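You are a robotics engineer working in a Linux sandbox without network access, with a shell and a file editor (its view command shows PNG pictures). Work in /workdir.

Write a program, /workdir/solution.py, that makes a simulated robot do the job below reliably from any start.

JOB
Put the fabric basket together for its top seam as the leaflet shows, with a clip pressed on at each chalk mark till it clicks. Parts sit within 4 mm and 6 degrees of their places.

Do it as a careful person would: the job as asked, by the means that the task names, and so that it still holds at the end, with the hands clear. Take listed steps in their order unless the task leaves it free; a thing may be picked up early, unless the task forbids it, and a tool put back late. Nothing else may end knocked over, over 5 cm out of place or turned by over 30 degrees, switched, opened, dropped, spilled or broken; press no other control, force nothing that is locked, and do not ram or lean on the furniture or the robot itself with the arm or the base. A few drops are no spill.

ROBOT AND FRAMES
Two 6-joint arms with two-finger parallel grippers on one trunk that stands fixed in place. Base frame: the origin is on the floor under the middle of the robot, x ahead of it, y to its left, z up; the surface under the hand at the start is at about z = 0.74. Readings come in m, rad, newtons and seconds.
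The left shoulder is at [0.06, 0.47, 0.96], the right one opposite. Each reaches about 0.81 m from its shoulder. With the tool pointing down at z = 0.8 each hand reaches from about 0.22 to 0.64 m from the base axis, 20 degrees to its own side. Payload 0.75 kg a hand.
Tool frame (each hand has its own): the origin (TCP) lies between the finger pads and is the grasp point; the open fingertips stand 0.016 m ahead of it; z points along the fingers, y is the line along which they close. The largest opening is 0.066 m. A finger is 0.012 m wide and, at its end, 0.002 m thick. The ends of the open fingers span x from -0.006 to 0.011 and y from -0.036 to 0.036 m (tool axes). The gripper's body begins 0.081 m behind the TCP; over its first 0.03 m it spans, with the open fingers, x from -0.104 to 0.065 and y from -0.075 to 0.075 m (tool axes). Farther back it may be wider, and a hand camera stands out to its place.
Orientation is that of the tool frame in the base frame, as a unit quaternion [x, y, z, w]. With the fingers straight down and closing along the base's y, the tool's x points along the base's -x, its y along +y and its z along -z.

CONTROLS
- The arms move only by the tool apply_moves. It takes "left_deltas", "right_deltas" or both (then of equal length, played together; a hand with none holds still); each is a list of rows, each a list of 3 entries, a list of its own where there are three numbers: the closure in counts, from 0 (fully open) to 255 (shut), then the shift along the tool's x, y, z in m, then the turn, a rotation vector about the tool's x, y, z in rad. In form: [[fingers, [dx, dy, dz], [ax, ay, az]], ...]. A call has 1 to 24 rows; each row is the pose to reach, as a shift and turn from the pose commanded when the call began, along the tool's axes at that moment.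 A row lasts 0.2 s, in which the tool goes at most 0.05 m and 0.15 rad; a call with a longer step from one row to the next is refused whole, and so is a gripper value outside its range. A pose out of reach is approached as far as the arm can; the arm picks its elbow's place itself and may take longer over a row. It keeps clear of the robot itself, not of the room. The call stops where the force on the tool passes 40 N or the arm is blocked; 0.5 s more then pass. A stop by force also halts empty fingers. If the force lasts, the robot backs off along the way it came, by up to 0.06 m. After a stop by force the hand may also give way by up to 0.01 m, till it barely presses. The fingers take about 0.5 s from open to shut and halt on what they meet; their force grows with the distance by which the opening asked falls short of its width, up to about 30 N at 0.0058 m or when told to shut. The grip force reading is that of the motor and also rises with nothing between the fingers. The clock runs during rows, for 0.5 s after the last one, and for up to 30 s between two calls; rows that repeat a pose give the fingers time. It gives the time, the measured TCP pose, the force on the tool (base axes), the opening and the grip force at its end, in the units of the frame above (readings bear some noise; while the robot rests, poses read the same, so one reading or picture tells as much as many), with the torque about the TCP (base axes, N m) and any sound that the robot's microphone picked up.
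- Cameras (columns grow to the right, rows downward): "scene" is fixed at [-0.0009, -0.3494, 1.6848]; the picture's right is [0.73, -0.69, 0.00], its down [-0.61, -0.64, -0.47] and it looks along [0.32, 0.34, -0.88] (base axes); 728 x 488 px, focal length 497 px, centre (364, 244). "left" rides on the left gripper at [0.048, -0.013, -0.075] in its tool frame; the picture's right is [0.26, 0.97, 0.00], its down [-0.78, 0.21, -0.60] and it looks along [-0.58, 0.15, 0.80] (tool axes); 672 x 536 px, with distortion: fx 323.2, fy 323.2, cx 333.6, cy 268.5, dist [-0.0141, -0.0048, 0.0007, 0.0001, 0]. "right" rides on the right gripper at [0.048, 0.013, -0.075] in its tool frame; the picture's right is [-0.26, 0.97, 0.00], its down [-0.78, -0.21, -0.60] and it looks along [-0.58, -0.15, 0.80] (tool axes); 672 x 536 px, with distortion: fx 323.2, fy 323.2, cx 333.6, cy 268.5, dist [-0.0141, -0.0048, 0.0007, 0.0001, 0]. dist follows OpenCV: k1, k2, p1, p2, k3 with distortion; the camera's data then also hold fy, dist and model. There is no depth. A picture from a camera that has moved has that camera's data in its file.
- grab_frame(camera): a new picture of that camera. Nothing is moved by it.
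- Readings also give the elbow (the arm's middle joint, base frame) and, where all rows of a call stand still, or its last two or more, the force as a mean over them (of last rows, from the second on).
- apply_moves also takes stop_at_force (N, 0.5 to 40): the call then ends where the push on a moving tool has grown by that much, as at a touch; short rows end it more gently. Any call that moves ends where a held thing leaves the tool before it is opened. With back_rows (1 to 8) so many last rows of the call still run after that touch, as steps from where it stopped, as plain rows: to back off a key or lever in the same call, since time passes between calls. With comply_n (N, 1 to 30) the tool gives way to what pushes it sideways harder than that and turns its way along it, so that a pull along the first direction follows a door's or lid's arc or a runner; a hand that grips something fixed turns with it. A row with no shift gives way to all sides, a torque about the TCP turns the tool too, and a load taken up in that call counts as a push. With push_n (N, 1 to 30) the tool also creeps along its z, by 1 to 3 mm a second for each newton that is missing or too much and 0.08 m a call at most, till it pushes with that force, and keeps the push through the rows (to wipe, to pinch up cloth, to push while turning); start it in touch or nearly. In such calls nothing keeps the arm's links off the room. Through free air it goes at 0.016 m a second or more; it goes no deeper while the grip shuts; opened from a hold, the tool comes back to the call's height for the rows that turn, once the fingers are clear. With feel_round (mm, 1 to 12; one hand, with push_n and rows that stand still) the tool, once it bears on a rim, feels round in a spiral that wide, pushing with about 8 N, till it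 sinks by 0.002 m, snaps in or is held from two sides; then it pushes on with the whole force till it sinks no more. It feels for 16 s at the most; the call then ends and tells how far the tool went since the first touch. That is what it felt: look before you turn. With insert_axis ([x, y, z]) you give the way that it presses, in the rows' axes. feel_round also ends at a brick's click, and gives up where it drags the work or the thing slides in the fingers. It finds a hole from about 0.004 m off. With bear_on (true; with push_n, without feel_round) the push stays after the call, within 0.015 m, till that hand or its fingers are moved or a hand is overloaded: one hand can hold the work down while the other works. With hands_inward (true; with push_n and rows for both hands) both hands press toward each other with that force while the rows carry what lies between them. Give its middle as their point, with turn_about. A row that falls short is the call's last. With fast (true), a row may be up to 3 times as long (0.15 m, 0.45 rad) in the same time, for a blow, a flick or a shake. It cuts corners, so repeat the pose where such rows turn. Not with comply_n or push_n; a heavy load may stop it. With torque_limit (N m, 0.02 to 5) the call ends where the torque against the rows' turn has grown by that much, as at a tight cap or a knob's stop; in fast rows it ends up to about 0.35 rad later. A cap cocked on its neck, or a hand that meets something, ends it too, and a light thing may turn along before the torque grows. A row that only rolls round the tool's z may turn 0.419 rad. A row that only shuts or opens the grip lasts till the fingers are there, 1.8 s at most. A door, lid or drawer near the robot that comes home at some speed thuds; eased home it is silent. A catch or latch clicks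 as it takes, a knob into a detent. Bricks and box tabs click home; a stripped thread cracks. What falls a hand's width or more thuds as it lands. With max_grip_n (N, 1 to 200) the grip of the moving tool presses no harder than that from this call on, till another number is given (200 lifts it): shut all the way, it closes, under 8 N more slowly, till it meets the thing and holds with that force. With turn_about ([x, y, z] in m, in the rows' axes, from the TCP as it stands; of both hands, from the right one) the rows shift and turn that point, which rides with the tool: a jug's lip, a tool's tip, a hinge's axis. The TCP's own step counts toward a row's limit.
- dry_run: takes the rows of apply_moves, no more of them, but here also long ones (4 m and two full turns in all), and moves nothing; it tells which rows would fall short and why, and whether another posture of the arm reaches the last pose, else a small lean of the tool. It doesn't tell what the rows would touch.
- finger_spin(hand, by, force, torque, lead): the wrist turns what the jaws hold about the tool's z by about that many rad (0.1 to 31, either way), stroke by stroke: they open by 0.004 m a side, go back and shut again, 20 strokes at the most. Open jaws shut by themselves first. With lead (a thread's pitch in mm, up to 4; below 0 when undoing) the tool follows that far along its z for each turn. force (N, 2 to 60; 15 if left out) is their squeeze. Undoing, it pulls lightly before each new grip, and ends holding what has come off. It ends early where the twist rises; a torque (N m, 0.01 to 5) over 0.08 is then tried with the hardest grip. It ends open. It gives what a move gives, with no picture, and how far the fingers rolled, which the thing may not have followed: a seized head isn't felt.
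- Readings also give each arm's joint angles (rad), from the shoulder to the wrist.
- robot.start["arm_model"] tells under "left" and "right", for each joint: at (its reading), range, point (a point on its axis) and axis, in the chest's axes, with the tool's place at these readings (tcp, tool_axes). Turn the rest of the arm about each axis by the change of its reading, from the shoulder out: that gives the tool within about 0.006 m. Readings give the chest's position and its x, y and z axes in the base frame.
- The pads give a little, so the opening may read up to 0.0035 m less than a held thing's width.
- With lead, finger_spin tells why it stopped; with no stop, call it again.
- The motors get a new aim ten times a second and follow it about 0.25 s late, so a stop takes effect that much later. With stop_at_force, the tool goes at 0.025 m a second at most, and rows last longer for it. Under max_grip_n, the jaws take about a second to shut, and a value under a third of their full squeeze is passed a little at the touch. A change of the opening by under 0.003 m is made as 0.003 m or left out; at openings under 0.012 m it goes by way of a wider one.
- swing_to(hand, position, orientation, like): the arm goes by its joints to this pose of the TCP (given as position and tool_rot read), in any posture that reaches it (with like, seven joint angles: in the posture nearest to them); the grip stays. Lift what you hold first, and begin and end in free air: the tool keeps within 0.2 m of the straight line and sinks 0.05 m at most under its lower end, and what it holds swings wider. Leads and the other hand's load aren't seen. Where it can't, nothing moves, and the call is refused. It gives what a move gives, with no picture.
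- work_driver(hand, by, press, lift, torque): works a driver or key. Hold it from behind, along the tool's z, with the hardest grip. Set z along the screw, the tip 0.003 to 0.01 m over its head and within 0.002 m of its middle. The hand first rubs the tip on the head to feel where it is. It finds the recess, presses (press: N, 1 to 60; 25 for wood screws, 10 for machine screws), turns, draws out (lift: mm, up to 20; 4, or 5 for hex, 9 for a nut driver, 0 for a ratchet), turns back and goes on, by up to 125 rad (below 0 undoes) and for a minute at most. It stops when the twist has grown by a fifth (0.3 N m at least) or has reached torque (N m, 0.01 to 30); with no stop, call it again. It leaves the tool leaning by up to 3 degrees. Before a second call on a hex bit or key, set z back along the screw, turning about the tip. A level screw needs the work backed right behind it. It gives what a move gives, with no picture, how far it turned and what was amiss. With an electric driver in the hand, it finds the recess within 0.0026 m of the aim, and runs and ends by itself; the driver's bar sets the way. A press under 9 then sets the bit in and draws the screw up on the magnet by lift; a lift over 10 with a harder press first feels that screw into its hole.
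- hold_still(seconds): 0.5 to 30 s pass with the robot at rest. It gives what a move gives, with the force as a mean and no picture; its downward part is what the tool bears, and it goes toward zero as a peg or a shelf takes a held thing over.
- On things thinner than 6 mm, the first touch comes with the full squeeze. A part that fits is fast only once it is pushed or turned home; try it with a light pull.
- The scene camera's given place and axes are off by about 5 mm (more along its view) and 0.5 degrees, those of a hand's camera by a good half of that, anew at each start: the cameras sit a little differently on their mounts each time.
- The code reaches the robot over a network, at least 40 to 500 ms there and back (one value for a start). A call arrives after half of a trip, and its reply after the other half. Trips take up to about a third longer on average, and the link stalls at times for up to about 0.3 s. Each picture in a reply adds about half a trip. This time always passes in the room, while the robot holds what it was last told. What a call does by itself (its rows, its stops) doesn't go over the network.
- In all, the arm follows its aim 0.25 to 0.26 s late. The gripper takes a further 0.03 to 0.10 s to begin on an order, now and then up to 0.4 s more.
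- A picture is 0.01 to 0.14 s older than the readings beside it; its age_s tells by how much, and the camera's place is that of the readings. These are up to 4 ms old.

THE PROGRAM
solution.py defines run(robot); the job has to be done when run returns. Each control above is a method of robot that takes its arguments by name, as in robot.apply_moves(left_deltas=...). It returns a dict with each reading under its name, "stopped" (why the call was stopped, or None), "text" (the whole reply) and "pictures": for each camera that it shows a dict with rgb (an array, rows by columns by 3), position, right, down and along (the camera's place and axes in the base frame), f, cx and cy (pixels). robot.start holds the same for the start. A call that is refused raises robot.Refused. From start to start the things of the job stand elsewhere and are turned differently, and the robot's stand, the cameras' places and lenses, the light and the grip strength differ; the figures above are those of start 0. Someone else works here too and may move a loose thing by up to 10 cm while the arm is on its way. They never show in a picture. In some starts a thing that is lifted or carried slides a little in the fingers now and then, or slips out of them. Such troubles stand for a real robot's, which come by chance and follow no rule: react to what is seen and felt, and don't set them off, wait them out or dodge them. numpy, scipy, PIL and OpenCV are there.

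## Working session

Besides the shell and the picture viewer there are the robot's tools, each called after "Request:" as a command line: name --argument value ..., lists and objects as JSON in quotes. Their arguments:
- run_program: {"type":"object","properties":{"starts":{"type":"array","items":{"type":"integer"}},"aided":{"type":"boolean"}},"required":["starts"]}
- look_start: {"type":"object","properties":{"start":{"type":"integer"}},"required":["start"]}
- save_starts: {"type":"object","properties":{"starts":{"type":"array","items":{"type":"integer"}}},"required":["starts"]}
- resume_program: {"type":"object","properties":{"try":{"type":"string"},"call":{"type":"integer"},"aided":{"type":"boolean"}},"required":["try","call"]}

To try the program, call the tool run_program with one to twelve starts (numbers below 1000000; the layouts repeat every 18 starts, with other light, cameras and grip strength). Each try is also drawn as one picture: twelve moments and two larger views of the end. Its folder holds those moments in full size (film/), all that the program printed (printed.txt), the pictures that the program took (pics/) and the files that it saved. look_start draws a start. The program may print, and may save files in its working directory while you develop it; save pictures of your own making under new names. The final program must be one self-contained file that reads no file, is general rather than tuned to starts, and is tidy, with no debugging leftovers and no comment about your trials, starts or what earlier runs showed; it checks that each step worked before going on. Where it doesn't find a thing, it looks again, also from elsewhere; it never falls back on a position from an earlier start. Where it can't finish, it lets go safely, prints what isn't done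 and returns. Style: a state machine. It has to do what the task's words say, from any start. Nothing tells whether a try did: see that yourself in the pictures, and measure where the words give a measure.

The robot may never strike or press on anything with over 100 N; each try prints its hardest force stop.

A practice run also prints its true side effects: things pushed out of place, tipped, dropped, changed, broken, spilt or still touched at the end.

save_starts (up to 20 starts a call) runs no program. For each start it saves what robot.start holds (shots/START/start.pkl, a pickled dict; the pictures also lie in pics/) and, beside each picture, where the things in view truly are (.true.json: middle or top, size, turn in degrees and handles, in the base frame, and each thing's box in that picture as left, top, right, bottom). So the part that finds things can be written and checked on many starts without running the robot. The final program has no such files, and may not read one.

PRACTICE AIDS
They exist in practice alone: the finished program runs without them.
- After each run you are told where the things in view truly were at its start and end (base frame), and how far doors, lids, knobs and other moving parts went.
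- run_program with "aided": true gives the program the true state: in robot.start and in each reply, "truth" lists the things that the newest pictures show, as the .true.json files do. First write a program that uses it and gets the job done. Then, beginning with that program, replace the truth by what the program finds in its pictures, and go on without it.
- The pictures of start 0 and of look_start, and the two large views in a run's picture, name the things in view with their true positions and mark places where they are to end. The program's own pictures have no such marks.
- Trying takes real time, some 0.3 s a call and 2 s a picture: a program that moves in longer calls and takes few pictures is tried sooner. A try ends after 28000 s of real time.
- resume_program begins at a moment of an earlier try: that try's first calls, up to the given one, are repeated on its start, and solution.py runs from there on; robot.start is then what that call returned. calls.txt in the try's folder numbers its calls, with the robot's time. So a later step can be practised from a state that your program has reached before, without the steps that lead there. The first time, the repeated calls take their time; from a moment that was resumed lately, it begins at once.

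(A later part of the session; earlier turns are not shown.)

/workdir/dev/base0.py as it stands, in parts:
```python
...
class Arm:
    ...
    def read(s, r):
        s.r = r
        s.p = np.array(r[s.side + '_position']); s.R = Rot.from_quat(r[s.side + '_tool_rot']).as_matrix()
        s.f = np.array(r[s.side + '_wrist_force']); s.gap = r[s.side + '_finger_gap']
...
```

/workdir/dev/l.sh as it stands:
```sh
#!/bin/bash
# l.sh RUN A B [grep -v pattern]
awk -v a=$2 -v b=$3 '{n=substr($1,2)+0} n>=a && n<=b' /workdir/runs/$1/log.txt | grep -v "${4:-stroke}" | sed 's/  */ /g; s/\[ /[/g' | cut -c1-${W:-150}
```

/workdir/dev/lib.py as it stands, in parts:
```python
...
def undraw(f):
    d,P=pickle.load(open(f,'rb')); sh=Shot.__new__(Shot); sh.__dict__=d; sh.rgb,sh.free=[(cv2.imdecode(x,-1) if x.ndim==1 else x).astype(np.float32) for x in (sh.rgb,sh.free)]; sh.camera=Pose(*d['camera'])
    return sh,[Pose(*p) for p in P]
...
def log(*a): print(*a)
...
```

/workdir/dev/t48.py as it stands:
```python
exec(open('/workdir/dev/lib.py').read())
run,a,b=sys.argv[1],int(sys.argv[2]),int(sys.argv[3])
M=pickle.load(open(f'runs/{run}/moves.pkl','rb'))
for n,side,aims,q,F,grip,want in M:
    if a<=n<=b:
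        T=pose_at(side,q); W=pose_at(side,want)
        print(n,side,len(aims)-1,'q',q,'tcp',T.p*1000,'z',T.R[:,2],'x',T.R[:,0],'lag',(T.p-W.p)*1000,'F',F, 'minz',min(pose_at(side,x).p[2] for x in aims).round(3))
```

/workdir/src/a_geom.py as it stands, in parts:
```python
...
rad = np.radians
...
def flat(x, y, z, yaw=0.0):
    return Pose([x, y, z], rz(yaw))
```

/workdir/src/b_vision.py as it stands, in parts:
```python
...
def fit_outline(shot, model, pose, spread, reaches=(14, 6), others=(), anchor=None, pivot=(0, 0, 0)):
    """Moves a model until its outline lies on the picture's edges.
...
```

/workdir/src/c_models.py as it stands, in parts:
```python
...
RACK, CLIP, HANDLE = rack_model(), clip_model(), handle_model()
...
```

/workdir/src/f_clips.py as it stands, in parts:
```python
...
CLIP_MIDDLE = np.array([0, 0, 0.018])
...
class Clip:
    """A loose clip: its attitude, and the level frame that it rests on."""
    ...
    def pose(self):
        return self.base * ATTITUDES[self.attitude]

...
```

```bash
cd /workdir; W=170 dev/l.sh 033_start37 370 396 xxx; echo; python3 dev/t48.py 033_start37 378 384; sed -n '379,384p' runs/033_start37/calls.txt | cut -c1-400; echo ----; W=170 dev/l.sh 033_start53 378 400 xxx; python3 dev/t48.py 033_start53 388 394
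```

```text
[370] STATE take_clip t=733
[376] match [('on its side', -75, 0, 0.91), ('on a leg', -171, 0, 0.76), ('on a leg', 21, 0, 0.78), ('on a leg', 23, 0, 0.79), ('on a leg', -171, 0, 0.76), ('on its side'
[376] clip on its side [325.01 -379.99 740. ] yaw -75.0 lean [0. 0.] 0.91
[376] grip [-14.21 0. 12.23] rot [132.71 -0. 121.61] 5 85
[379] before [326.01 -378.99 740. ] yaw -75.0 lean [-0. -0.] 0.85
[380] stroke [-5.45 -1.17 -1.68] [2.7 12.74 5.5 ]
[381] stroke [-1.25 -0.48 -0.18] [-2.35 6.39 5.37]
[382] ## stopped in row 8 (right hand): the force on the tool passed its limit at 40 N (the readings are from after the stop); the commanded pose is now the measured one 
[382] SETBACK in take_clip: stopped in row 8 (right hand): the force on the tool passed its limit at 40 N (the readings are from after the stop); the commanded pose is no
[382] STATE recover t=759
[383] STATE take_clip t=761
[388] match [('upright', 90, 13, 0.91), ('upright', 96, 13, 0.88), ('upright', 84, 13, 0.89), ('upright', 111, 13, 0.82), ('upright', -6, 13, 0.77), ('upright', 165, 13, 
[388] clip upright [349.51 -242.19 753. ] yaw 90.0 lean [0. 0.] 0.91
[388] grip [3. 0. 41.5] rot [0. 180. 0.] 0 0
[391] before [349.51 -241.69 753. ] yaw 90.0 lean [0. 0.] 0.87
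[392] stroke [1.9 3.28 1.82] [6.5 -6.78 1.28]
[393] stroke [1.04 0.04 -0.47] [3.83 1.7 6.84]
[394] stroke [1.58 1.08 0.5 ] [7.96 -8.24 1.12]
[395] grasp [3. 0. 41.5] rot [0. 180. 0.] [0.07 -1.06 -1.15] rot [0.57 -0.04 -0.06] 0.0112
[396] STATE press_clip t=787

378 right 12 q [ 0.3   0.19  2.36  0.14  0.55 -1.71] tcp [ 334.9 -369.2  795.3] z [ 0.03  0.08 -1.  ] x [ 0.33 -0.94 -0.07] lag [2.22 3.03 5.14] F [1.5 0.  2.5] minz 0.788
380 right 7 q [ 0.3   0.3   2.35  0.16  0.45 -1.74] tcp [ 339.1 -369.7  764.8] z [ 0.02  0.08 -1.  ] x [ 0.32 -0.94 -0.07] lag [5.44 1.29 2.95] F [-3.4 -2.   3.5] minz 0.761
381 right 8 q [ 0.3   0.31  2.36  0.18  0.44 -1.76] tcp [ 334.9 -370.5  762.2] z [ 0.02  0.08 -1.  ] x [ 0.32 -0.94 -0.07] lag [1.24 0.49 0.35] F [-2.9 -0.7  3.7] minz 0.759
382 right 8 q [ 0.29  0.27  2.37  0.17  0.47 -1.77] tcp [ 335.6 -371.   772.5] z [ 0.02  0.09 -1.  ] x [ 0.33 -0.94 -0.08] lag [ 1.94 -0.01 10.65] F [-0.8  1.   6.6] minz 0.758
383 right 4 q [ 0.29  0.16  2.36  0.14  0.59 -1.74] tcp [ 333.5 -371.8  803.4] z [ 0.02  0.09 -1.  ] x [ 0.33 -0.94 -0.08] lag [-2.1  -0.57  0.57] F [-0.6  0.  -4.2] minz 0.773
384 right 2 q [ 0.29  0.16  2.36  0.13  0.58 -1.73] tcp [ 335.1 -371.8  804.9] z [ 0.02  0.08 -1.  ] x [ 0.33 -0.94 -0.07] lag [-0.5  -0.57  2.07] F [ 2.4  1.9 -3.7] minz 0.807
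379 752.0 s grab_frame
380 754.3 s apply_moves
381 756.6 s apply_moves
382 759.3 s apply_moves
383 760.8 s apply_moves
384 762.1 s apply_moves
----
[378] ## None snap
[378] press 14 [0.31 0.21 0.84] [-0.5 -0.5 17.8] snap
[381] STATE take_clip t=696
[386] match [('on its side', 171, 0, 0.91), ('on its side', 171, 0, 0.91), ('on a leg', 84, 0, 0.75), ('on a leg', 82, 0, 0.75), ('on a leg', -100, 0, 0.76), ('on a leg',
[386] clip on its side [282.64 -257.79 740. ] yaw 171.0 lean [0. 0.] 0.91
[386] grip [-14.31 0. 13.48] rot [137.89 -0. 115.7 ] 10 80
[389] before [282.64 -256.79 740. ] yaw 171.0 lean [0. -0.] 0.88
[390] stroke [-6.15 -0.17 -0.15] [10.76 6.49 -3.76]
[391] stroke [0.72 -1.44 -0.65] [-1.5 4. 1.68]
[392] ## stopped in row 8 (right hand): the force on the tool passed its limit at 42 N (the readings are from after the stop); the commanded pose is now the measured one 
[392] SETBACK in take_clip: stopped in row 8 (right hand): the force on the tool passed its limit at 42 N (the readings are from after the stop); the commanded pose is no
[392] STATE recover t=720
[393] STATE take_clip t=721
[398] match [('upright', 90, 13, 0.9), ('upright', 84, 13, 0.87), ('upright', 96, 13, 0.88), ('upright', 111, 13, 0.82), ('upright', 126, 13, 0.77), ('upright', 69, 13, 0
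[398] clip upright [404.72 -220.92 753. ] yaw 90.0 lean [0. 0.] 0.90
[398] grip [1.59 0. 41.7 ] rot [0. 175. -0.] 5 5
388 right 24 q [ 0.84  0.25  2.31 -0.41  0.55  1.35] tcp [ 299.2 -265.3  790.3] z [ 0.2  -0.08 -0.98] x [-0.97  0.15 -0.21] lag [ 5.14 -0.2  -1.13] F [0.1 0.9 2.9] minz 0.787
390 right 7 q [ 0.84  0.34  2.3  -0.47  0.46  1.42] tcp [ 300.1 -263.2  763.4] z [ 0.2  -0.08 -0.98] x [-0.97  0.15 -0.21] lag [6.38 0.09 0.43] F [-2.4 -2.6  3.2] minz 0.761
391 right 8 q [ 0.85  0.33  2.32 -0.46  0.45  1.43] tcp [ 293.1 -261.8  764.1] z [ 0.2  -0.07 -0.98] x [-0.97  0.16 -0.21] lag [-0.62  1.49  1.13] F [-0.7 -0.2  2.9] minz 0.761
392 right 8 q [ 0.84  0.3   2.33 -0.45  0.47  1.4 ] tcp [ 297.5 -265.   773.8] z [ 0.21 -0.07 -0.98] x [-0.97  0.15 -0.21] lag [ 3.78 -1.71 10.83] F [-1.  -1.2  3.9] minz 0.76
393 right 4 q [ 0.84  0.2   2.32 -0.37  0.56  1.31] tcp [ 296.7 -266.5  802.4] z [ 0.2  -0.07 -0.98] x [-0.96  0.16 -0.21] lag [-1.19 -0.59 -1.91] F [ 0.  -0.6 -4.7] minz 0.774
394 right 2 q [ 0.84  0.2   2.32 -0.38  0.57  1.31] tcp [ 297.  -265.8  803.1] z [ 0.2  -0.07 -0.98] x [-0.96  0.16 -0.21] lag [-0.89  0.11 -1.21] F [ 0.2  1.1 -3.7] minz 0.809
```

```bash
cd /workdir; cat dev/lib.py; cat dev/t68.py; cat dev/mk.py; ls dev/*.py | tr '\n' ' '
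```

```text
import json, glob, pickle, sys, os, time
for _f in sorted(glob.glob('/workdir/src/*.py')): exec(compile(open(_f).read(), _f, 'exec'))
np.set_printoptions(precision=2, suppress=True, linewidth=220)
sys.path.insert(0,'/workdir/dev')
from mont import mont
def load(f):
    p = json.load(open(f.replace('.png', '.json'))); p['rgb'] = cv2.imread(f)[:, :, ::-1].copy(); return p
def draw(shot, fit, k=2, crop=True, pad=25):
    im = cv2.resize(shot.rgb[:, :, ::-1].astype(np.uint8), None, fx=k, fy=k, interpolation=cv2.INTER_CUBIC)
    fits = fit if isinstance(fit, list) else [fit]; allp=[]
    for f in fits:
        if not hasattr(f, 'debug'): continue
        now, goal, good = f.debug[:3]; allp.append(now)
        for a, g in zip(now, good):
            cv2.circle(im, tuple(((a + 0.5) * k * 16 - 8).astype(int).tolist()), 18, (0, 255, 0) if g else (255, 0, 255), -1, cv2.LINE_AA, 4)
    if crop and allp:
        now=np.vstack(allp); lo = np.maximum((now.min(0) - pad) * k, 0).astype(int); hi = ((now.max(0) + pad) * k).astype(int)
        im = im[lo[1]:hi[1], lo[0]:hi[0]]
    return im
def tile(ims, out='/workdir/v/a.png', cols=3, size=(620,500), rot=True):
    o=[]
    for i in ims:
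        s=min(size[0]/i.shape[1],size[1]/i.shape[0]); o.append(cv2.resize(i,None,fx=s,fy=s,interpolation=cv2.INTER_AREA if s<1 else cv2.INTER_CUBIC))
    mont(o,out,cols,1.0,rot)
def things(s):
    T={}
    for c in ['scene','left','right']:
        for t in json.load(open(f'/workdir/shots/{s}/pics/000_{c}.true.json'))['things']: T[(t['name'],tuple(t['centre']))]=t
    return list(T.values())
def true_pose(t): return flat(t['centre'][0],t['centre'][1],t['foot_top_z'][0],rad(t['yaw']))
def pp(T): return f"{T.p*1000} yaw {np.degrees(T.yaw):.1f} lean {np.degrees(T.R[:2,2])}"
def mounted(f, side, mt, gap=0.066):
    p=load(f); sh=Shot(p); tool=sh.read*camera_mount(side).inv(); sh.camera=tool*mt; hide_fingers(sh,tool,gap); return sh
def best_fit(shot,model,T,prior=(0.015,)*3+(0.04,)*3,others=()):
    return fit_outline(shot,model,T,prior,(30,14,6),others=others)
def refine(make,x,steps,shots,its=3):
    x=np.array(x,float)
    def cost(x,keep=False):
        m=make(*x); c=[]
        for s in shots:
            f=fit_outline(s[0],m,s[1],(0.03,)*3+(0.1,)*3,reaches=())
            c.append(np.mean(np.minimum(f.debug[4]**2,2.5)))
            if keep: s[1]=f.pose
        return np.mean(c)
    cost(x,True); c0=cost(x,True); print(c0)
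    for it in range(its):
        for i,st in enumerate(steps):
            if not st: continue
            e=np.eye(len(x))[i]*st; a,b=cost(x-e),cost(x+e); cur=a+b-2*c0
            t=np.clip((a-b)/(2*cur),-2,2) if cur>0 else np.sign(a-b)
            c=cost(x+t*e)
            if c<c0: x=x+t*e; c0=c
        c0=cost(x,True); print(x,c0,flush=True)
    return x
def undraw(f):
    d,P=pickle.load(open(f,'rb')); sh=Shot.__new__(Shot); sh.__dict__=d; sh.rgb,sh.free=[(cv2.imdecode(x,-1) if x.ndim==1 else x).astype(np.float32) for x in (sh.rgb,sh.free)]; sh.camera=Pose(*d['camera'])
    return sh,[Pose(*p) for p in P]
def rectify(shot,T,xr,yr,z,k=16,plane='xy',grid=5):
    xs=np.arange(xr[0],xr[1],1/k); ys=np.arange(yr[1],yr[0],-1/k); X,Y=np.meshgrid(xs,ys); Z=np.full_like(X,z)
    P=np.stack({'xy':[X,Y,Z],'xz':[X,Z,Y],'yz':[Z,X,Y]}[plane],-1)/1000
    at=shot.project(T(P)).astype(np.float32)
    im=cv2.remap(shot.rgb[:,:,::-1].astype(np.uint8),at,None,cv2.INTER_CUBIC); im=((im/255.)**0.75*255).astype(np.uint8)
    for x in range(int(np.ceil(xr[0])),int(xr[1])):
        u=int((x-xr[0])*k); cv2.line(im,(u,0),(u,12 if x%grid==0 else 5),(0,255,255))
        if x%grid==0: cv2.putText(im,str(x),(u-10,26),0,0.4,(0,255,255)); 
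    for y in range(int(np.ceil(yr[0])),int(yr[1])):
        v=int((yr[1]-y)*k); cv2.line(im,(0,v),(12 if y%grid==0 else 5,v),(0,255,255))
        if y%grid==0: cv2.putText(im,str(y),(14,v+4),0,0.4,(0,255,255))
    for x in range(int(np.ceil(xr[0])),int(xr[1])):
        for y in range(int(np.ceil(yr[0])),int(yr[1])):
            if x%grid==0 and y%grid==0: cv2.circle(im,(int((x-xr[0])*k),int((yr[1]-y)*k)),1,(0,255,255),-1)
    return im

OFF={'right':rad([0,-0.24,0.82,-1.88,0.15,-1.91]),'left':rad([0,0.2,-0.3,-1.4,-1.24,-0.45])}
def calibrated(f,gap=0.066):
    side='left' if 'left' in f else 'right'
    mt=Pose(*pickle.load(open('/workdir/dev/mount.pkl','rb'))[0,side])
    sh=Shot(load(f)); tool=sh.read*camera_mount(side).inv(); tool=pose_at(side,joints_for(side,tool)+OFF[side]); sh.camera=tool*mt; hide_fingers(sh,tool,gap); return sh

def log(*a): print(*a)
def pv(T): return f"{T.p*1000} rot {np.degrees(turn_of(T.R))}"
def scatter(x,y,c=None,title='',size=(420,300),xr=None,yr=None):
    im=np.full((size[1],size[0],3),255,np.uint8); xr=xr or (min(x),max(x)); yr=yr or (min(y),max(y))
    f=lambda a,b:(int(30+(a-xr[0])/(xr[1]-xr[0]+1e-12)*(size[0]-40)),int(size[1]-20-(b-yr[0])/(yr[1]-yr[0]+1e-12)*(size[1]-40)))
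    for r,ax in ((xr,0),(yr,1)):
        st=10**np.floor(np.log10((r[1]-r[0])/2.5+1e-12)); st*=[k for k in (1,2,5,10) if (r[1]-r[0])/(st*k)<9][0]
        for v in np.arange(np.ceil(r[0]/st)*st,r[1],st):
            a,b=(f(v,yr[0]),f(v,yr[1])) if ax==0 else (f(xr[0],v),f(xr[1],v)); cv2.line(im,a,b,(120,)*3 if abs(v)<1e-9 else (225,)*3); cv2.putText(im,f'{v:g}'[:6],(a[0]-8,a[1]+14) if ax==0 else (0,a[1]+4),0,0.35,(0,0,0))
    c=np.zeros(len(x)) if c is None else np.array(c,float); col=cv2.applyColorMap((255*(c-c.min())/(np.ptp(c)+1e-12)).astype(np.uint8)[:,None],cv2.COLORMAP_JET)[:,0]
    for a,b,k in zip(x,y,col): cv2.circle(im,f(a,b),2,(k*0.85).tolist(),-1)
    cv2.putText(im,title,(40,14),0,0.45,(0,0,0)); return im
def load_job(run,call):
    src=open('/workdir/dev/xlib.py').read(); a=src.index('def thaw'); b=src.index('def checkpoint'); DEV={'robot':None}
    g=globals(); g['DEV']=DEV; exec(src[a:b],g)
    j,state=pickle.load(open(sorted(glob.glob(f'/workdir/runs/{run}/c{call:04d}_*.ck'))[0],'rb')); job=thaw(j[0])
    job.scene=object.__new__(Scene); job.scene.__dict__.update(thaw(j[1])); job.scene.arms=[job.left,job.right]; job.left.scene=job.right.scene=job.scene; job.place=job.scene.place
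    return job
def pv(T): return f"{T.p*1000} rot {np.degrees(turn_of(T.R))}"
exec(open('/workdir/dev/lib.py').read())
job=load_job('033_start48',499) if glob.glob('runs/033_start48/c0499*') else load_job('033_start48',500); rack=job.place['rack']
for n,spot in ((476,(.22,-.02)),(495,(.22,-.02)),(505,(.218,-.025))):
    shot,_=undraw(f'runs/033_start48/d{n:04d}_clip.pkl'); hid=[(RACK,rack)]
    print(n,shot.camera.p,shot.camera.R[:,2])
    c=match_clip([shot],np.r_[spot,.76],rack,hid)
    t=refine_clip(shot,Clip('on a leg',flat(.2112,-.018,.74,rad(43.5))),hid,0.012,9); print('  true',pp(t.base),t.share,t.middle*1000)
#!/usr/bin/env python3
"""mk.py [final] | [resume RUN CALL [STATE]] [extra.py]"""
import sys, glob, re, ast
a=sys.argv[1:]; src=''.join(open(f).read() for f in sorted(glob.glob('/workdir/src/*.py')))
if a[:1]==['final']:
    src=''.join(l for l in src.splitlines(True) if not l.rstrip().endswith('#D'))
else:
    src=src.replace("    job, state = Job(robot), 'survey'\n",'')
    src+=open('/workdir/dev/xlib.py').read()
    for f in a:
        if f.endswith('.py'): src+=open(f).read()
    a=[x for x in a if not x.endswith('.py')]
    if a[:1]==['resume']:
        f=sorted(glob.glob(f'/workdir/runs/{a[1]}/c{int(a[2]):04d}_*.ck'))[0]; print(f)
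        src+=f"\nRESUME=({open(f,'rb').read()!r},{int(a[2])},{(a[3] if len(a)>3 else None)!r})\n"
ast.parse(src); open('/workdir/solution.py','w').write(src); print(src.count('\n'),'lines')
dev/a1.py dev/base0.py dev/ed.py dev/lib.py dev/mk.py dev/mont.py dev/names.py dev/t1.py dev/t10.py dev/t11.py dev/t12.py dev/t13.py dev/t14.py dev/t15.py dev/t16.py dev/t2.py dev/t20.py dev/t21.py dev/t22.py dev/t23.py dev/t24.py dev/t25.py dev/t26.py dev/t27.py dev/t3.py dev/t30.py dev/t31.py dev/t32.py dev/t33.py dev/t34.py dev/t35.py dev/t36.py dev/t37.py dev/t4.py dev/t40.py dev/t41.py dev/t42.py dev/t43.py dev/t44.py dev/t45.py dev/t46.py dev/t47.py dev/t48.py dev/t49.py dev/t5.py dev/t50.py dev/t51.py dev/t52.py dev/t53.py dev/t54.py dev/t55.py dev/t56.py dev/t57.py dev/t58.py dev/t59.py dev/t6.py dev/t60.py dev/t61.py dev/t62.py dev/t63.py dev/t64.py dev/t65.py dev/t66.py dev/t67.py dev/t68.py dev/t7.py dev/t8.py dev/t9.py dev/tri.py dev/x1.py dev/x2.py dev/x3.py dev/x4.py dev/x5.py dev/x6.py dev/x7.py dev/x8.py dev/x_body.py dev/x_short.py dev/x_skew.py dev/x_stop.py dev/x_watch.py dev/xlib.py dev/zoom.py 
```

```bash
cd /workdir; cat src/b_vision.py
```

```text
# ---------------------------------------------------------------- pictures

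def ramp(x, low, high):
    return np.clip((x - low) / (high - low), 0, 1)


class Shot:
    """A picture with its camera model and soft colour classes."""

    def __init__(self, picture, camera=None, balance=(1, 1, 1)):
        self.rgb = picture['rgb'] * np.array(balance, np.float32)
        self.h, self.w = self.rgb.shape[:2]
        u, _, v = np.linalg.svd(np.column_stack([picture[k] for k in ('right', 'down', 'along')]))
        self.read = Pose(picture['position'], u @ v)
        self.camera = camera or self.read
        self.f = np.array([picture['f'], picture.get('fy', picture['f'])])
        self.c = np.array([picture['cx'], picture['cy']]) - 0.5
        self.dist = np.array(picture.get('dist', np.zeros(5)), float)
        self.free = np.ones((self.h, self.w), np.float32)
        self.maps = {}

    def distort(self, x):
        k1, k2, p1, p2, k3 = self.dist
        a, b = x[..., 0], x[..., 1]
        r2 = np.minimum(a * a + b * b, 4.0)
        k = 1 + r2 * (k1 + r2 * (k2 + r2 * k3))
        return np.stack([a * k + 2 * p1 * a * b + p2 * (r2 + 2 * a * a),
                         b * k + p1 * (r2 + 2 * b * b) + 2 * p2 * a * b], -1)

    def project(self, points):
        x = (points - self.camera.p) @ self.camera.R
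        return self.distort(x[..., :2] / np.maximum(x[..., 2:], 1e-3)) * self.f + self.c

    def rays(self, pixels):
        seen = (np.asarray(pixels, float) - self.c) / self.f
        x = seen.copy()
        for _ in range(4):
            x += seen - self.distort(x)
        return unit(np.concatenate([x, np.ones_like(x[..., :1])], -1) @ self.camera.R.T)

    def on_level(self, pixels, z):
        d = self.rays(pixels)
        return self.camera.p + d * (z - self.camera.p[2]) / np.minimum(d[..., 2:], -1e-3)

    def sample(self, image, pixels):
        at = np.asarray(pixels, np.float32)
        rows = at.reshape(-1, at.shape[-2] if at.ndim > 2 else 1, 2)
        got = cv2.remap(image, rows, None, cv2.INTER_LINEAR, borderMode=cv2.BORDER_CONSTANT)
        return got.reshape(at.shape[:-1] + image.shape[2:])

    def uncovered(self, things):
        """The part of the picture that neither the fingers nor some things hide."""
        free = self.free.copy()
        for model, pose in things:
            for at in np.clip(self.project(pose(model.corners)), -2000, 2000):
                cv2.fillConvexPoly(free, cv2.convexHull(np.round(at).astype(np.int32)), 0)
        return free

    def colour(self, name):
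        if name not in self.maps:
            r, g, b = cv2.split(cv2.GaussianBlur(self.rgb, (0, 0), 0.7))
            top = np.maximum(np.maximum(r, g), b) + 8
            if name == 'red':
                m = ramp((r - g) / top, 0.16, 0.3) * ramp((g - b) / np.maximum(r - b, 1), 0.5, 0.3)
            elif name == 'deep red':
                m = self.colour('red') * ramp((r - g) / top, 0.15, 0.45)
            elif name == 'lit red':
                m = (r - g) / 100
            elif name == 'pink':
                m = ramp((r + b - 2 * g) / top, -0.02, 0.2)
            elif name == 'green':
                m = ramp((g - r) / top, 0.02, 0.2) * ramp((g - b) / top, 0.06, 0.17)
            elif name == 'stripes':
                level = np.log(r + 15)
                slope = np.hypot(cv2.Sobel(level, -1, 1, 0), cv2.Sobel(level, -1, 0, 1))
                busy = cv2.medianBlur(np.clip(400 * slope, 0, 255).astype(np.uint8), 11)
                m = ramp(busy, 32.0, 70.0) * ramp(cv2.GaussianBlur((r - b) / top, (0, 0), 2), 0.27, 0.17)
            elif name == 'felt':
                m = ramp((r - b) / top, 0.2, 0.05) * ramp(g / np.percentile(g[self.free > 0], 70), 0.85, 0.65)
            elif name == 'cool':
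                m = ramp((r - g) / top, 0.4, 0.0)
            elif name == 'warm':
                m = ramp((r - b) / top, 0.0, 0.4)
            elif name == 'grey':
                m = ramp((top - 8 - np.minimum(np.minimum(r, g), b)) / top, 0.35, 0.12)
            elif name == 'light':
                m = np.log(g + 12) / 1.2
            self.maps[name] = m.astype(np.float32)
        return self.maps[name]


CORNERS = np.array([[x, y, z] for x in (-0.5, 0.5) for y in (-0.5, 0.5) for z in (0, 1)])
BOX_EDGES = np.array([(a, b) for a in range(8) for b in range(a) if a ^ b in (1, 2, 4)])


class Model:
    """A rigid thing made of blocks (given in mm), with the outline samples that a camera may see of it."""

    def __init__(self, spacing=4.0):
        self.spacing = spacing
        self.blocks, self.rows = [], []

    def block(self, low, high, kind, rounding=0.0, outline='xyz', margin=0.0, spacing=None, place=Pose()):
        low, high, r = np.minimum(low, high), np.maximum(low, high), rounding
        self.blocks.append((place((low + high) / 2) / 1000, (high - low) / 2000, place.R, kind))
        for axis in ['xyz'.index(a) for a in outline]:
            i, j = (axis + 1) % 3, (axis + 2) % 3
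            for si in (-1, 1):
                for sj in (-1, 1):
                    a = np.zeros(3)
                    a[i] = high[i] - r if si > 0 else low[i] + r
                    a[j] = high[j] - r if sj > 0 else low[j] + r
                    b = a.copy()
                    a[axis], b[axis] = low[axis] + r + margin, high[axis] - r - margin
                    self.edge(place(a), place(b), si * place.R[:, i], sj * place.R[:, j], r, kind, spacing)
        return self

    def edge(self, a, b, n1, n2, r, kind, spacing=None):
        """An edge between faces with the normals n1 and n2, rounded with radius r about a-b."""
        a, b = np.array(a, float), np.array(b, float)
        n = max(1, int(round(np.linalg.norm(b - a) / (spacing or self.spacing))))
        for s in (np.arange(n) + 0.5) / n:
            self.rows.append(((a + s * (b - a)) / 1000, unit(b - a), n1, n2, r / 1000, kind))

    def done(self):
        self.P, self.T, self.N1, self.N2, self.r, self.of = (np.array(c) for c in zip(*self.rows))
        self.middle, self.half, self.axes, self.kind = (np.array(c) for c in zip(*self.blocks))
        self.corners = self.middle[:, None] + ((2 * CORNERS - [0, 0, 1]) * self.half[:, None]) @ self.axes.transpose(0, 2, 1)
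        self.bounds = np.array([self.corners.min((0, 1)), self.corners.max((0, 1))])
        return self

    def hit(self, origin, d):
        """Distance to, and kind of, the first block along each ray."""
        start = np.einsum('bi,bij->bj', origin - self.middle, self.axes)
        way = (d @ self.axes).transpose(1, 0, 2)
        inv = 1 / np.where(np.abs(way) < 1e-9, 1e-9, way)
        t1, t2 = (-self.half - start) * inv, (self.half - start) * inv
        near, far = np.minimum(t1, t2).max(2), np.maximum(t1, t2).min(2)
        near = np.where((near < far) & (near > 0), near, np.inf)
        first = near.argmin(1)
        depth = near[np.arange(len(d)), first]
        return depth, np.where(np.isfinite(depth), self.kind[first], '')

    def depth_in(self, points):
        """How deep each point lies in the model; outside, minus its distance."""
        d = np.abs(((points[None] - self.middle[:, None]) @ self.axes)) - self.half[:, None]
        return -(np.linalg.norm(np.maximum(d, 0), axis=2) + np.minimum(d.max(2), 0)).min(0)


# What tells the inner side of an outline from its outer side: a colour class and its sign.
CONTRAST = {('red', ''): ('red', 1), ('red', 'cloth'): ('cool', -1), ('red', 'gap'): ('light', 1),
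            ('chalk', 'red'): ('cool', 1), ('chalk', 'rim'): ('cool', 1), ('rim', ''): ('lit red', 1),
            ('cloth', ''): (None, 0), ('cloth', 'red'): ('cool', 1),
            ('cloth', 'gap'): ('light', 1), ('tab', 'red'): ('cool', 1), ('green', ''): ('green', 1),
            ('card', ''): (None, 0), ('card', 'red'): ('cool', 1), ('card', 'wood'): ('warm', -1),
            ('card', 'gap'): ('light', 1), ('card', 'felt'): ('light', 1),
            ('strap', ''): ('pink', 1), ('strap', 'red'): (None, 0),
            ('wood', 'felt'): ('warm', 1), ('felt', 'wood'): ('warm', -1)}


def outline(shot, model, pose, others=()):
    """The visible outline samples: model points, picture places, outward normals, contrasts."""
    eye = pose.inv()(shot.camera.p)
    view = unit(model.P - eye)
    rim = (view * model.N1).sum(1) * (view * model.N2).sum(1) < 0
    T, r, of = model.T[rim], model.r[rim], model.of[rim]
    out = unit(np.cross(T, view[rim]))
    out *= np.sign((out * (model.N1 + model.N2)[rim]).sum(1))[:, None]
    P = model.P[rim] + r[:, None] * out
    if len(P) == 0:
        return P, P[:, :2], P[:, :2], []
    at = shot.project(pose(P))
    along = shot.project(pose(P + 0.001 * T)) - at
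    normal = unit(along[:, ::-1] * [1, -1])
    normal *= np.sign((normal * (shot.project(pose(P + 0.001 * out)) - at)).sum(1))[:, None]
    depth = np.linalg.norm(P - eye, axis=1)
    keep = (shot.sample(shot.free, at) > 0.99) & (np.linalg.norm(along, axis=1) > 0.05 / depth)
    keep &= (pose(P) - shot.camera.p) @ shot.camera.R[:, 2] > 0.02
    P, of, at, normal, depth, out, r = (x[keep] for x in (P, of, at, normal, depth, out, r))
    sides = []
    for offset in (-0.0003 + 0 * r, 0.0004 + 0.42 * r + 0.002 * depth):
        rays = unit(pose(P + offset[:, None] * out) - shot.camera.p)
        best, kind = np.full(len(P), np.inf), np.full(len(P), '', 'U8')
        for thing, place in ((model, pose),) + tuple(others):
            t, k = thing.hit(place.inv()(shot.camera.p), rays @ place.R)
            kind, best = np.where(t < best, k, kind), np.minimum(t, best)
        sides.append((best, kind))
    (near, inner), (beside, outer) = sides
    rules = [CONTRAST.get((a, b), CONTRAST.get((a, '')) if a != b else None) for a, b in zip(of, outer)]
    keep = (inner == of) & (near > depth - 0.02) & (beside > depth - 0.004)
    keep &= np.array([x is not None for x in rules], bool)
    return P[keep], at[keep], normal[keep], [x for x, k in zip(rules, keep) if k]


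def edge_scores(shot, at, normal, rules, reach):
    """Along each sample's normal, in half pixels: the offsets, how well an edge fits there, and the colours."""
    s = np.arange(-reach - 3, reach + 3.25, 0.5)
    tangent = normal[:, ::-1] * [1, -1]
    lines = [at[:, None] + s[None, :, None] * normal[:, None] + k * tangent[:, None] for k in (-1, 0, 1)]
    rgb = sum(shot.sample(shot.rgb, x) for x in lines) / 3
    a, b = rgb[:, 5:-7], rgb[:, 7:-5]
    change = np.linalg.norm(b - a, axis=2) / (0.5 * (a + b).max(2) + 25)
    score = np.tanh(4 * change) + 0.3 * np.minimum(change, 1)
    for name in {r[0] for r in rules} - {None}:
        rows = np.array([r[0] == name for r in rules])
        sign = np.array([r[1] for r in rules])[rows, None]
        m = sum(shot.sample(shot.colour(name), x[rows]) for x in lines) / 3
        drop = sign * (m[:, 2:-10] + m[:, 4:-8] - m[:, 8:-4] - m[:, 10:-2]) / 2
        score[rows] = score[rows] * 0.6 * ramp(drop, -0.15, 0.3) + 0.5 * ramp(drop, 0, 0.9)
    return s[6:-6], score * (shot.sample(shot.free, lines[1])[:, 6:-6] > 0.99), rgb


def find_edges(shot, at, normal, rules, reach):
    """For each sample, the offset of the best edge along its normal, and how clear that edge is."""
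    s, score, rgb = edge_scores(shot, at, normal, rules, reach)
    best = (score * np.exp(-0.5 * (s / (1.2 * reach)) ** 2)).argmax(1)
    rows = np.arange(len(at))
    clear = score[rows, best] * (best > 0) * (best < len(s) - 1)
    window = rgb[rows[:, None], best[:, None] + np.arange(13)]
    across = unit(window[:, 9:12].mean(1) - window[:, 1:4].mean(1))
    slope = np.maximum((np.diff(window, axis=1) * across[:, None]).sum(2), 0) ** 2 + 1e-6
    place = (np.arange(12) - 5.5) / 2
    offset = np.zeros(len(at))
    for _ in range(3):
        weight = slope * np.exp(-0.5 * ((place - offset[:, None]) / 1.3) ** 2)
        offset = (weight * place).sum(1) / weight.sum(1)
    return s[best] + offset, clear


def best_shift(s, score, J, middle, spread):
    """The small move that puts the most samples on edges at once, by a narrowing random search."""
    chance = np.random.default_rng(0)
    cover = np.linalg.inv(J.T @ J / len(J) / (0.4 * s[-1]) ** 2 + np.diag(spread ** -2))
    x, rows = np.zeros(6), np.arange(len(J))
    for _ in range(9):
        tries = x + chance.standard_normal((500, 6)) @ np.linalg.cholesky(cover).T
        tries[0] = x
        blur = np.clip(0.35 * np.sqrt(((J @ cover) * J).sum(1).mean()), 0.5, 4)
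        wide = cv2.dilate(score, np.ones((1, 2 * int(blur) + 1)))
        soft = np.pad(cv2.GaussianBlur(wide, (0, 1), blur, sigmaY=0.1), ((0, 0), (1, 1)))
        cells = np.clip(np.round(2 * (tries @ J.T - s[0])).astype(int) + 1, 0, len(s) + 1)
        merit = 0.6 * soft[rows, cells].sum(1) - 0.5 * (((tries - middle) / spread) ** 2).sum(1)
        elite = tries[np.argsort(-merit)[:20]]
        x = 0.5 * (elite[0] + elite.mean(0))
        cover = 0.2 * cover + 0.8 * (elite - x).T @ (elite - x) / len(elite)
    return x


class Fit:
    """A fitted pose, with the share and number of the outline samples that lie on edges."""

    def __init__(self, pose, share=0.0, count=0):
        self.pose, self.share, self.count = pose, share, count

    def merit(self, penalty=2.0):
        """The samples that lie on edges, less a multiple of those that don't."""
        return self.count * (1 + penalty - penalty / self.share) if self.count else -np.inf


def fit_outline(shot, model, pose, spread, reaches=(14, 6), others=(), anchor=None, pivot=(0, 0, 0)):
    """Moves a model until its outline lies on the picture's edges.

    spread: how far it may plausibly lie from the anchor, along (m) and about (rad) its own axes at the pivot.
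    reaches: the widths (pixels) of the searches before the fine fit.
    """
    centre, spread = Pose(pivot), np.array(spread, float)
    anchor = (anchor or pose) * centre
    result = Fit(pose)

    def slopes():
        now = shot.project(pose(P))
        ways = list(np.eye(3)) + [np.cross(e, P - centre.p) for e in np.eye(3)]
        off = (pose * centre).inv() * anchor
        return now, np.stack([((shot.project(pose(P + 1e-5 * d)) - now) * normal).sum(1) / 1e-5 for d in ways], 1), \
            np.r_[off.p, turn_of(off.R)]

    for stage, reach in enumerate(tuple(reaches) + (2.5, 2)):
        P, at, normal, rules = outline(shot, model, pose, others)
        if len(P) < 8:
            return Fit(pose)
        if stage < len(reaches):
            s, score, _ = edge_scores(shot, at, normal, rules, reach)
            x = best_shift(s, score.astype(np.float32), *slopes()[1:], spread)
            pose = pose * centre * Pose(x[:3], turn(x[3:])) * centre.inv()
            continue
        offset, clear = find_edges(shot, at, normal, rules, reach)
        goal = at + offset[:, None] * normal
        trust = ramp(clear, 0.1, 0.5)
        for width in (2.0, 1.3, 0.9, 0.7):
            now, J, middle = slopes()
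            miss = ((goal - now) * normal).sum(1)
            weight = trust / (1 + (miss / width) ** 2) ** 2 / (0.5 + width) ** 2
            x = np.linalg.solve(J.T @ (J * weight[:, None]) + np.diag(spread ** -2),
                                J.T @ (weight * miss) + middle / spread ** 2)
            pose = pose * centre * Pose(x[:3], turn(x[3:])) * centre.inv()
        good = (np.abs(miss) < 1.2) & (trust > 0.3)
        result = Fit(pose, good.mean(), int(good.sum()))
        result.debug = (now, goal, good, P, miss, normal)  #D
    return result


def box_sums(shot, images, size, places, level):
    """Sums of quarter-size images over the silhouettes of an upright box at many places (x, y, yaw), in m2."""
    c = CORNERS * size
    cos, sin = np.cos(places[:, 2:]), np.sin(places[:, 2:])
    corners = np.stack([places[:, :1] + cos * c[:, 0] - sin * c[:, 1], places[:, 1:2] + sin * c[:, 0] + cos * c[:, 1],
                        level + c[:, 2] + 0 * cos], -1)
    depth = (corners - shot.camera.p) @ shot.camera.R[:, 2]
    at = (shot.project(corners) / 4).astype(np.float32)
    h, w = images[0].shape
    top, bottom = np.clip(at[..., 1].min(1), 0, h - 0.01), np.clip(at[..., 1].max(1), 0, h - 0.01)
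    rows = top[:, None] + (bottom - top)[:, None] * np.linspace(0.04, 0.96, 12, dtype=np.float32)
    a, b = at[:, BOX_EDGES[:, 0], None], at[:, BOX_EDGES[:, 1], None]
    t = (rows[:, None] - a[..., 1]) / (b[..., 1] - a[..., 1] + 1e-4)
    x, crossed = a[..., 0] + t * (b[..., 0] - a[..., 0]), (t >= 0) & (t <= 1)
    left = np.clip(np.where(crossed, x, w).min(1), 0, w).round().astype(int)
    right = np.maximum(np.clip(np.where(crossed, x, 0).max(1), 0, w).round().astype(int), left)
    scale = (bottom - top) * (4 * depth.mean(1) / shot.f[0]) ** 2 * (depth.min(1) > 0.03)
    totals = [np.pad(image.cumsum(1), ((0, 0), (1, 0))) for image in images]
    return [(total[rows.astype(int), right] - total[rows.astype(int), left]).mean(1) * scale for total in totals]


def search_box(shots, colour, size, level, around, reach, count=3):
    """The likeliest places of an upright box of some colour, within reach of a point."""
    size, halo = np.array(size), np.array([0.04, 0.04, 0.03])
    images = [[cv2.resize(m, None, fx=0.25, fy=0.25, interpolation=cv2.INTER_AREA)
               for m in (shot.colour(colour) * shot.free, shot.free)] for shot in shots]

    def merit(places):
        total = 0
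        for shot, pair in zip(shots, images):
            inside, area = box_sums(shot, pair, size, places, level)
            wide, = box_sums(shot, pair[:1], size + halo, places, level - 0.015)
            total = total + inside - 0.4 * area - 0.5 * (wide - inside)
        return total

    def grid(xs, yaws):
        return np.stack(np.meshgrid(xs, xs, yaws), -1).reshape(-1, 3)

    places = grid(np.arange(-reach, reach + 0.01, 0.025), rad(np.arange(0, 180, 22.5))) + [around[0], around[1], 0]
    merits, found = merit(places), []
    for _ in range(count):
        best = places[merits.argmax()]
        merits[(np.hypot(*(places - best)[:, :2].T) < 0.06) & (np.abs(wrap(places[:, 2] - best[2], np.pi)) < 0.6)] = -1
        for step in (0.008, 0.003):
            near = best + grid(np.arange(-2, 3) * step, np.arange(-2, 3) * step * 15)
            best = near[merit(near).argmax()]
        found.append(flat(best[0], best[1], level, best[2]))
    return found


class Patch:
    """The part of a picture around a point, as evidence for a green thing: 1 for, -1 against, 0 where it may be hidden."""

    def __init__(self, shot, point, per_mm, others=()):
        self.shot, self.point, self.half = shot, point, int(50 * per_mm)
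        self.reach = int(27 * per_mm)
        distance = np.linalg.norm(point - shot.camera.p)
        self.step = shot.f[0] / ((point - shot.camera.p) @ shot.camera.R[:, 2]) / 1000 / per_mm
        self.centre = shot.project(point)
        cells = np.arange(-self.half, self.half + 1)
        at = self.centre + self.step * np.stack(np.meshgrid(cells, cells), -1)
        self.green, seen = shot.sample(shot.colour('green'), at), shot.sample(shot.free, at)
        rays = shot.rays(at[::3, ::3])
        for model, pose in others:
            depth, _ = model.hit(pose.inv()(shot.camera.p), rays.reshape(-1, 3) @ pose.R)
            level = shot.camera.p[2] + depth * rays[..., 2].ravel()
            hidden = ((depth < distance + 0.004) & (level > point[2] - 0.012)).reshape(rays.shape[:2])
            seen = seen * (1 - cv2.resize(cv2.dilate(hidden.astype(np.float32), np.ones((2, 2))), seen.shape))
        self.evidence = (self.green - (1 - self.green) * seen).astype(np.float32)
        self.area = per_mm ** -2

    def silhouette(self, model, pose, half):
        mask = np.zeros((2 * half + 1,) * 2, np.uint8)
        for at in (self.shot.project(pose(model.corners)) - self.centre) / self.step + half:
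            cv2.fillConvexPoly(mask, cv2.convexHull(np.round(8 * at).astype(np.int32)), 1, cv2.LINE_8, 3)
        return mask.astype(np.float32)

    def scores(self, model, poses, shifts, slack):
        """The evidence (mm2) inside the silhouette, for each pose and each shift of it; slack is in cells."""
        at = (self.shot.project(self.point + shifts) - self.centre) / self.step + self.half - self.reach
        sums = (cv2.matchTemplate(self.evidence, self.silhouette(model, pose, self.reach), cv2.TM_CCORR) for pose in poses)
        return self.area * np.array([self.shot.sample(cv2.dilate(s, np.ones((2 * slack + 1,) * 2)), at) for s in sums])

    def overlap(self, model, pose):
        """The share of the silhouette and of the green just around it on which both agree."""
        mask = self.silhouette(model, pose, self.half)
        near = cv2.dilate(mask, np.ones((self.reach // 3,) * 2))
        both = (mask * self.green).sum()
        return both / ((mask * np.abs(self.evidence)).sum() + ((near - mask) * self.green).sum() + 30 / self.area)


def best_match(patches, model, poses, shifts, slack=0, bonus=0.0):
    """The pose, shifted, whose silhouettes agree best with all patches, and its number."""
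    scores = sum(patch.scores(model, poses, shifts, slack) for patch in patches) + bonus
    i, j = np.unravel_index(scores.argmax(), scores.shape)
    return poses[i].shifted(shifts[j]), i


def lattice(reach, step, a=(1, 0, 0), b=(0, 1, 0)):
    s = np.arange(-reach, reach + step / 2, step)
    return (s[:, None, None] * a + s[None, :, None] * b).reshape(-1, 3)
```

```bash
cd /workdir; cat > dev/t70.py <<'E'
exec(open('/workdir/dev/lib.py').read())
import re
for run in sorted(glob.glob('runs/'+sys.argv[1])):
    L=open(run+'/log.txt').read().splitlines(); att=None
    for i,l in enumerate(L):
        m=re.match(r'\[(\d+)\]\s+clip (.*?) \[',l)
        if m: att=m.group(2)
        m=re.match(r'\[(\d+)\]\s+before \[(.*?)\] yaw (\S+) .* (\S+)$',l)
        if m and att:
            n=int(m.group(1)); p=np.array(m.group(2).split(),float)/1000
            shot,_=undraw(f'{run}/d{n:04d}_before.pkl'); c=Clip(att,flat(*p,rad(float(m.group(3)))))
            f=fit_outline(shot,CLIP,c.pose,(0.008,0.008,0.008,0.02,0.02,0.02),(5,3),pivot=CLIP_MIDDLE)
            d=f.pose(CLIP_MIDDLE)-c.middle
            hit=any('passed its limit' in x for x in L[i:i+6])
            if att!='upright' or len(sys.argv)>2: print(run[5:],n,att.ljust(11),np.round(p*1000),f'{f.share:.2f}',f.count,d*1000,'HIT'*hit)
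E
python3 dev/t70.py '033_*'
```

```text
033_start37 379 on its side [ 326. -379.  740.] 0.75 94 [ 0.47 -0.86 -0.84] HIT
033_start37 558 on a leg    [ 341. -379.  740.] 0.88 77 [-0.09  0.06 -0.34] 
033_start37 578 on a leg    [ 297. -396.  740.] 0.71 67 [ 0.07 -0.1   0.03] 
033_start39 439 on its side [433. -43. 740.] 0.00 0 [ 0.14 -1.35  0.81] 
033_start39 449 on its side [292. -10. 740.] 0.86 91 [-0.23 -0.82 -1.85] 
033_start39 470 on its side [277.  -2. 740.] 0.73 82 [-1.6   2.2  -1.49] 
033_start39 525 on its side [493. -12. 740.] 0.83 100 [ 0.28  0.05 -2.28] 
033_start39 543 on its side [397. -24. 740.] 0.83 105 [-0.13  0.17 -1.05] 
033_start48 498 on its head [214. -20. 740.] 0.08 9 [2.83 1.84 4.86] 
033_start48 571 on its head [212. -19. 740.] 0.07 8 [2.99 1.22 3.88] 
033_start49 87 on its side [ 342. -432.  740.] 0.87 100 [ 0.54  0.49 -0.42] 
033_start49 377 on a leg    [ 279. -300.  740.] 0.95 87 [ 0.3  -0.15 -1.89] 
033_start49 397 on a leg    [356. -31. 740.] 1.00 74 [ 3.99 -2.59 -4.95] 
033_start49 513 on its side [308. -58. 740.] 0.77 79 [ 3.45 -4.14 -4.15] 
033_start49 534 on a leg    [312. -59. 740.] 1.00 96 [ 2.86 -3.42 -4.44] 
033_start49 553 on a leg    [287. -35. 740.] 0.90 86 [ 0.4   3.74 -6.1 ] 
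033_start49 615 on its side [411. -38. 740.] 0.89 107 [ 1.11  0.77 -2.21] 
033_start49 636 on its side [411. -33. 740.] 0.74 96 [ 0.37  0.56 -5.45] 
033_start51 463 on its head [338. -31. 740.] 0.57 68 [-1.47  2.92 -2.56] 
033_start51 484 on its head [348. -20. 740.] 0.49 62 [ 5.19 -3.68 -3.93] 
033_start51 504 on its side [378. -21. 740.] 0.64 76 [-1.28  1.25 -1.78] 
033_start51 524 on its side [371. -18. 740.] 0.86 96 [ 3.08 -0.27 -1.74] 
033_start52 353 on a leg    [ 268. -384.  740.] 0.96 97 [-0.02  0.12 -0.55] 
033_start52 372 on a leg    [348. -71. 740.] 0.83 78 [ 4.9  -0.72 -2.92] 
033_start52 576 on a leg    [289.  61. 740.] 0.98 86 [ 0.23 -0.93  0.35] 
033_start53 389 on its side [ 283. -257.  740.] 0.84 112 [-0.3   0.24 -0.79] HIT
033_start53 513 on a leg    [ 287. -245.  740.] 0.90 80 [-0.31 -0.03 -1.1 ] 
033_start53 534 on a leg    [343. -64. 740.] 0.83 79 [ 3.44 -2.58 -2.17] 
```

```bash
cd /workdir; python3 dev/t70.py '033_*' all | grep upright | awk '{print}' | sed 's/  */ /g' | cut -c1-90 | awk 'NR%2==1'; W=150 dev/l.sh 033_start49 392 404 xxx
```

```text
033_start37 353 upright [ 377. -315. 748.] 0.98 99 [-0.55 0.1 1.27] 
033_start37 416 upright [ 290. -242. 753.] 0.86 93 [ 0.11 -0.41 0.42] 
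033_start37 467 upright [ 350. -182. 753.] 0.76 84 [ 0.18 -0.36 0.14] 
033_start37 520 upright [382. -87. 748.] 0.93 100 [ 0.34 -0.01 -0.03] 
033_start39 299 upright [ 383. -303. 748.] 0.87 92 [ 0.92 -0.58 1.84] 
033_start39 347 upright [ 350. -239. 753.] 0.87 94 [ 0.23 -0.58 1.3 ] 
033_start39 392 upright [ 368. -162. 748.] 0.92 100 [-0.07 -0.66 1.05] 
033_start39 489 upright [403. 1. 740.] 0.63 68 [-1.47 0.14 -5.14] 
033_start40 325 upright [ 434. -271. 748.] 0.90 95 [ 0.26 -0.16 0.32] 
033_start40 374 upright [ 455. -242. 753.] 0.81 90 [0.11 0.26 0.45] 
033_start40 418 upright [ 372. -199. 748.] 0.85 93 [-0.02 -0.26 0.49] 
033_start40 465 upright [456. -80. 748.] 0.71 77 [ 0.78 0.91 -1.36] 
033_start41 330 upright [ 399. -339. 748.] 0.74 81 [-0.88 0.06 -0.86] 
033_start41 384 upright [ 377. -199. 748.] 0.98 106 [0.01 0.17 0.37] 
033_start41 429 upright [ 412. -151. 748.] 0.78 81 [-0.38 0.38 1.08] 
033_start43 358 upright [ 307. -397. 740.] 0.81 83 [ 0.37 0.05 -0.73] 
033_start43 409 upright [ 358. -243. 753.] 0.76 86 [-0.32 -1.19 1.17] 
033_start43 462 upright [ 276. -208. 748.] 0.73 81 [-0.42 -1.15 2.29] 
033_start43 513 upright [ 360. -123. 753.] 0.84 94 [-0.12 -1.44 2. ] 
033_start47 311 upright [ 314. -277. 748.] 0.79 84 [-0.93 -0.32 1.81] 
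033_start47 360 upright [ 271. -311. 748.] 0.94 101 [-1.04 -0.28 2.19] 
033_start47 411 upright [ 332. -209. 748.] 0.89 98 [ 0.14 -0.18 0.2 ] 
033_start47 461 upright [393. -54. 740.] 0.89 95 [0.44 0.65 1.57] 
033_start48 303 upright [ 377. -331. 748.] 0.94 89 [ 0.44 -0.58 1.74] 
033_start48 357 upright [ 350. -237. 753.] 0.70 79 [ 0.02 -1.13 1.89] 
033_start48 407 upright [ 350. -178. 753.] 0.81 89 [-0.21 -1.14 1.51] 
033_start48 454 upright [434. -71. 748.] 0.92 100 [ 0.32 0.39 -0.1 ] 
033_start49 354 upright [ 398. -273. 753.] 0.87 93 [-0.19 0.3 0. ] 
033_start49 437 upright [ 421. -184. 748.] 0.95 104 [-0.02 -0.02 -0.72] 
033_start49 487 upright [ 310. -114. 748.] 0.95 103 [ 0.6 0.63 -1.36] 
033_start49 655 upright [417. -30. 740.] 0.74 76 [ 1.76 0.25 -3.2 ] 
033_start51 343 upright [ 263. -329. 748.] 0.93 99 [-0.18 -0.28 -0.06] 
033_start51 405 upright [ 276. -182. 748.] 0.94 102 [-0.36 -0.08 0.78] 
033_start51 544 upright [403. 6. 740.] 0.71 75 [-1.81 0.24 -5.66] 
033_start51 634 upright [230. -61. 740.] 0.82 89 [ 1.14 -0.06 -2.87] 
033_start52 392 upright [407. -63. 740.] 0.64 69 [ 0.13 -0.58 0.52] 
033_start52 447 upright [ 313. -319. 748.] 0.90 98 [-1.17 0.25 -2.43] 
033_start52 495 upright [ 375. -234. 748.] 0.99 107 [ 0.17 -0.14 0.52] 
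033_start52 594 upright [405. -42. 740.] 0.87 95 [ 0.13 0.11 -0.51] 
033_start53 338 upright [ 315. -343. 748.] 0.92 98 [-0.21 -0.16 0.42] 
033_start53 401 upright [ 404. -220. 753.] 0.77 89 [ 0.19 0.02 -0.2 ] 
033_start53 459 upright [ 326. -113. 748.] 0.94 102 [ 0.69 0.39 -1.04] 
033_start53 555 upright [406. -63. 740.] 0.85 94 [ 0.61 0.99 -1.78] 
[393] match [('on a leg', -120, 0, 0.91), ('on a leg', 68, 0, 0.83), ('on a leg', -126, 0, 0.88), ('on its side', 156, 0, 0.81), ('on a leg', -114, 0,
[393] clip on a leg [362.08 -37.43 740. ] yaw -120.0 lean [0. -0.] 0.91
[393] grip [-3. 12.65 31.7 ] rot [97.52 -97.52 45.48] 49 50
[397] before [356.08 -31.43 740. ] yaw -120.0 lean [-0. -0.] 0.76
[398] stroke [-0.12 6.47 4.23] [50.55 -26.5 -22.58]
[399] stroke [1.76 1.41 3.98] [8.46 -13.9 -8.15]
[400] stroke [-0.58 -0.4 -0.18] [-0.73 -1.09 4.8 ]
[401] grasp [-3. 12.65 31.7 ] rot [97.52 -97.52 45.48] [0.82 -1.62 0.68] rot [0.07 0.37 -0.36] 0.0
[402] SETBACK in take_clip: the grip has missed
[402] STATE recover t=787
[403] STATE take_clip t=788
```

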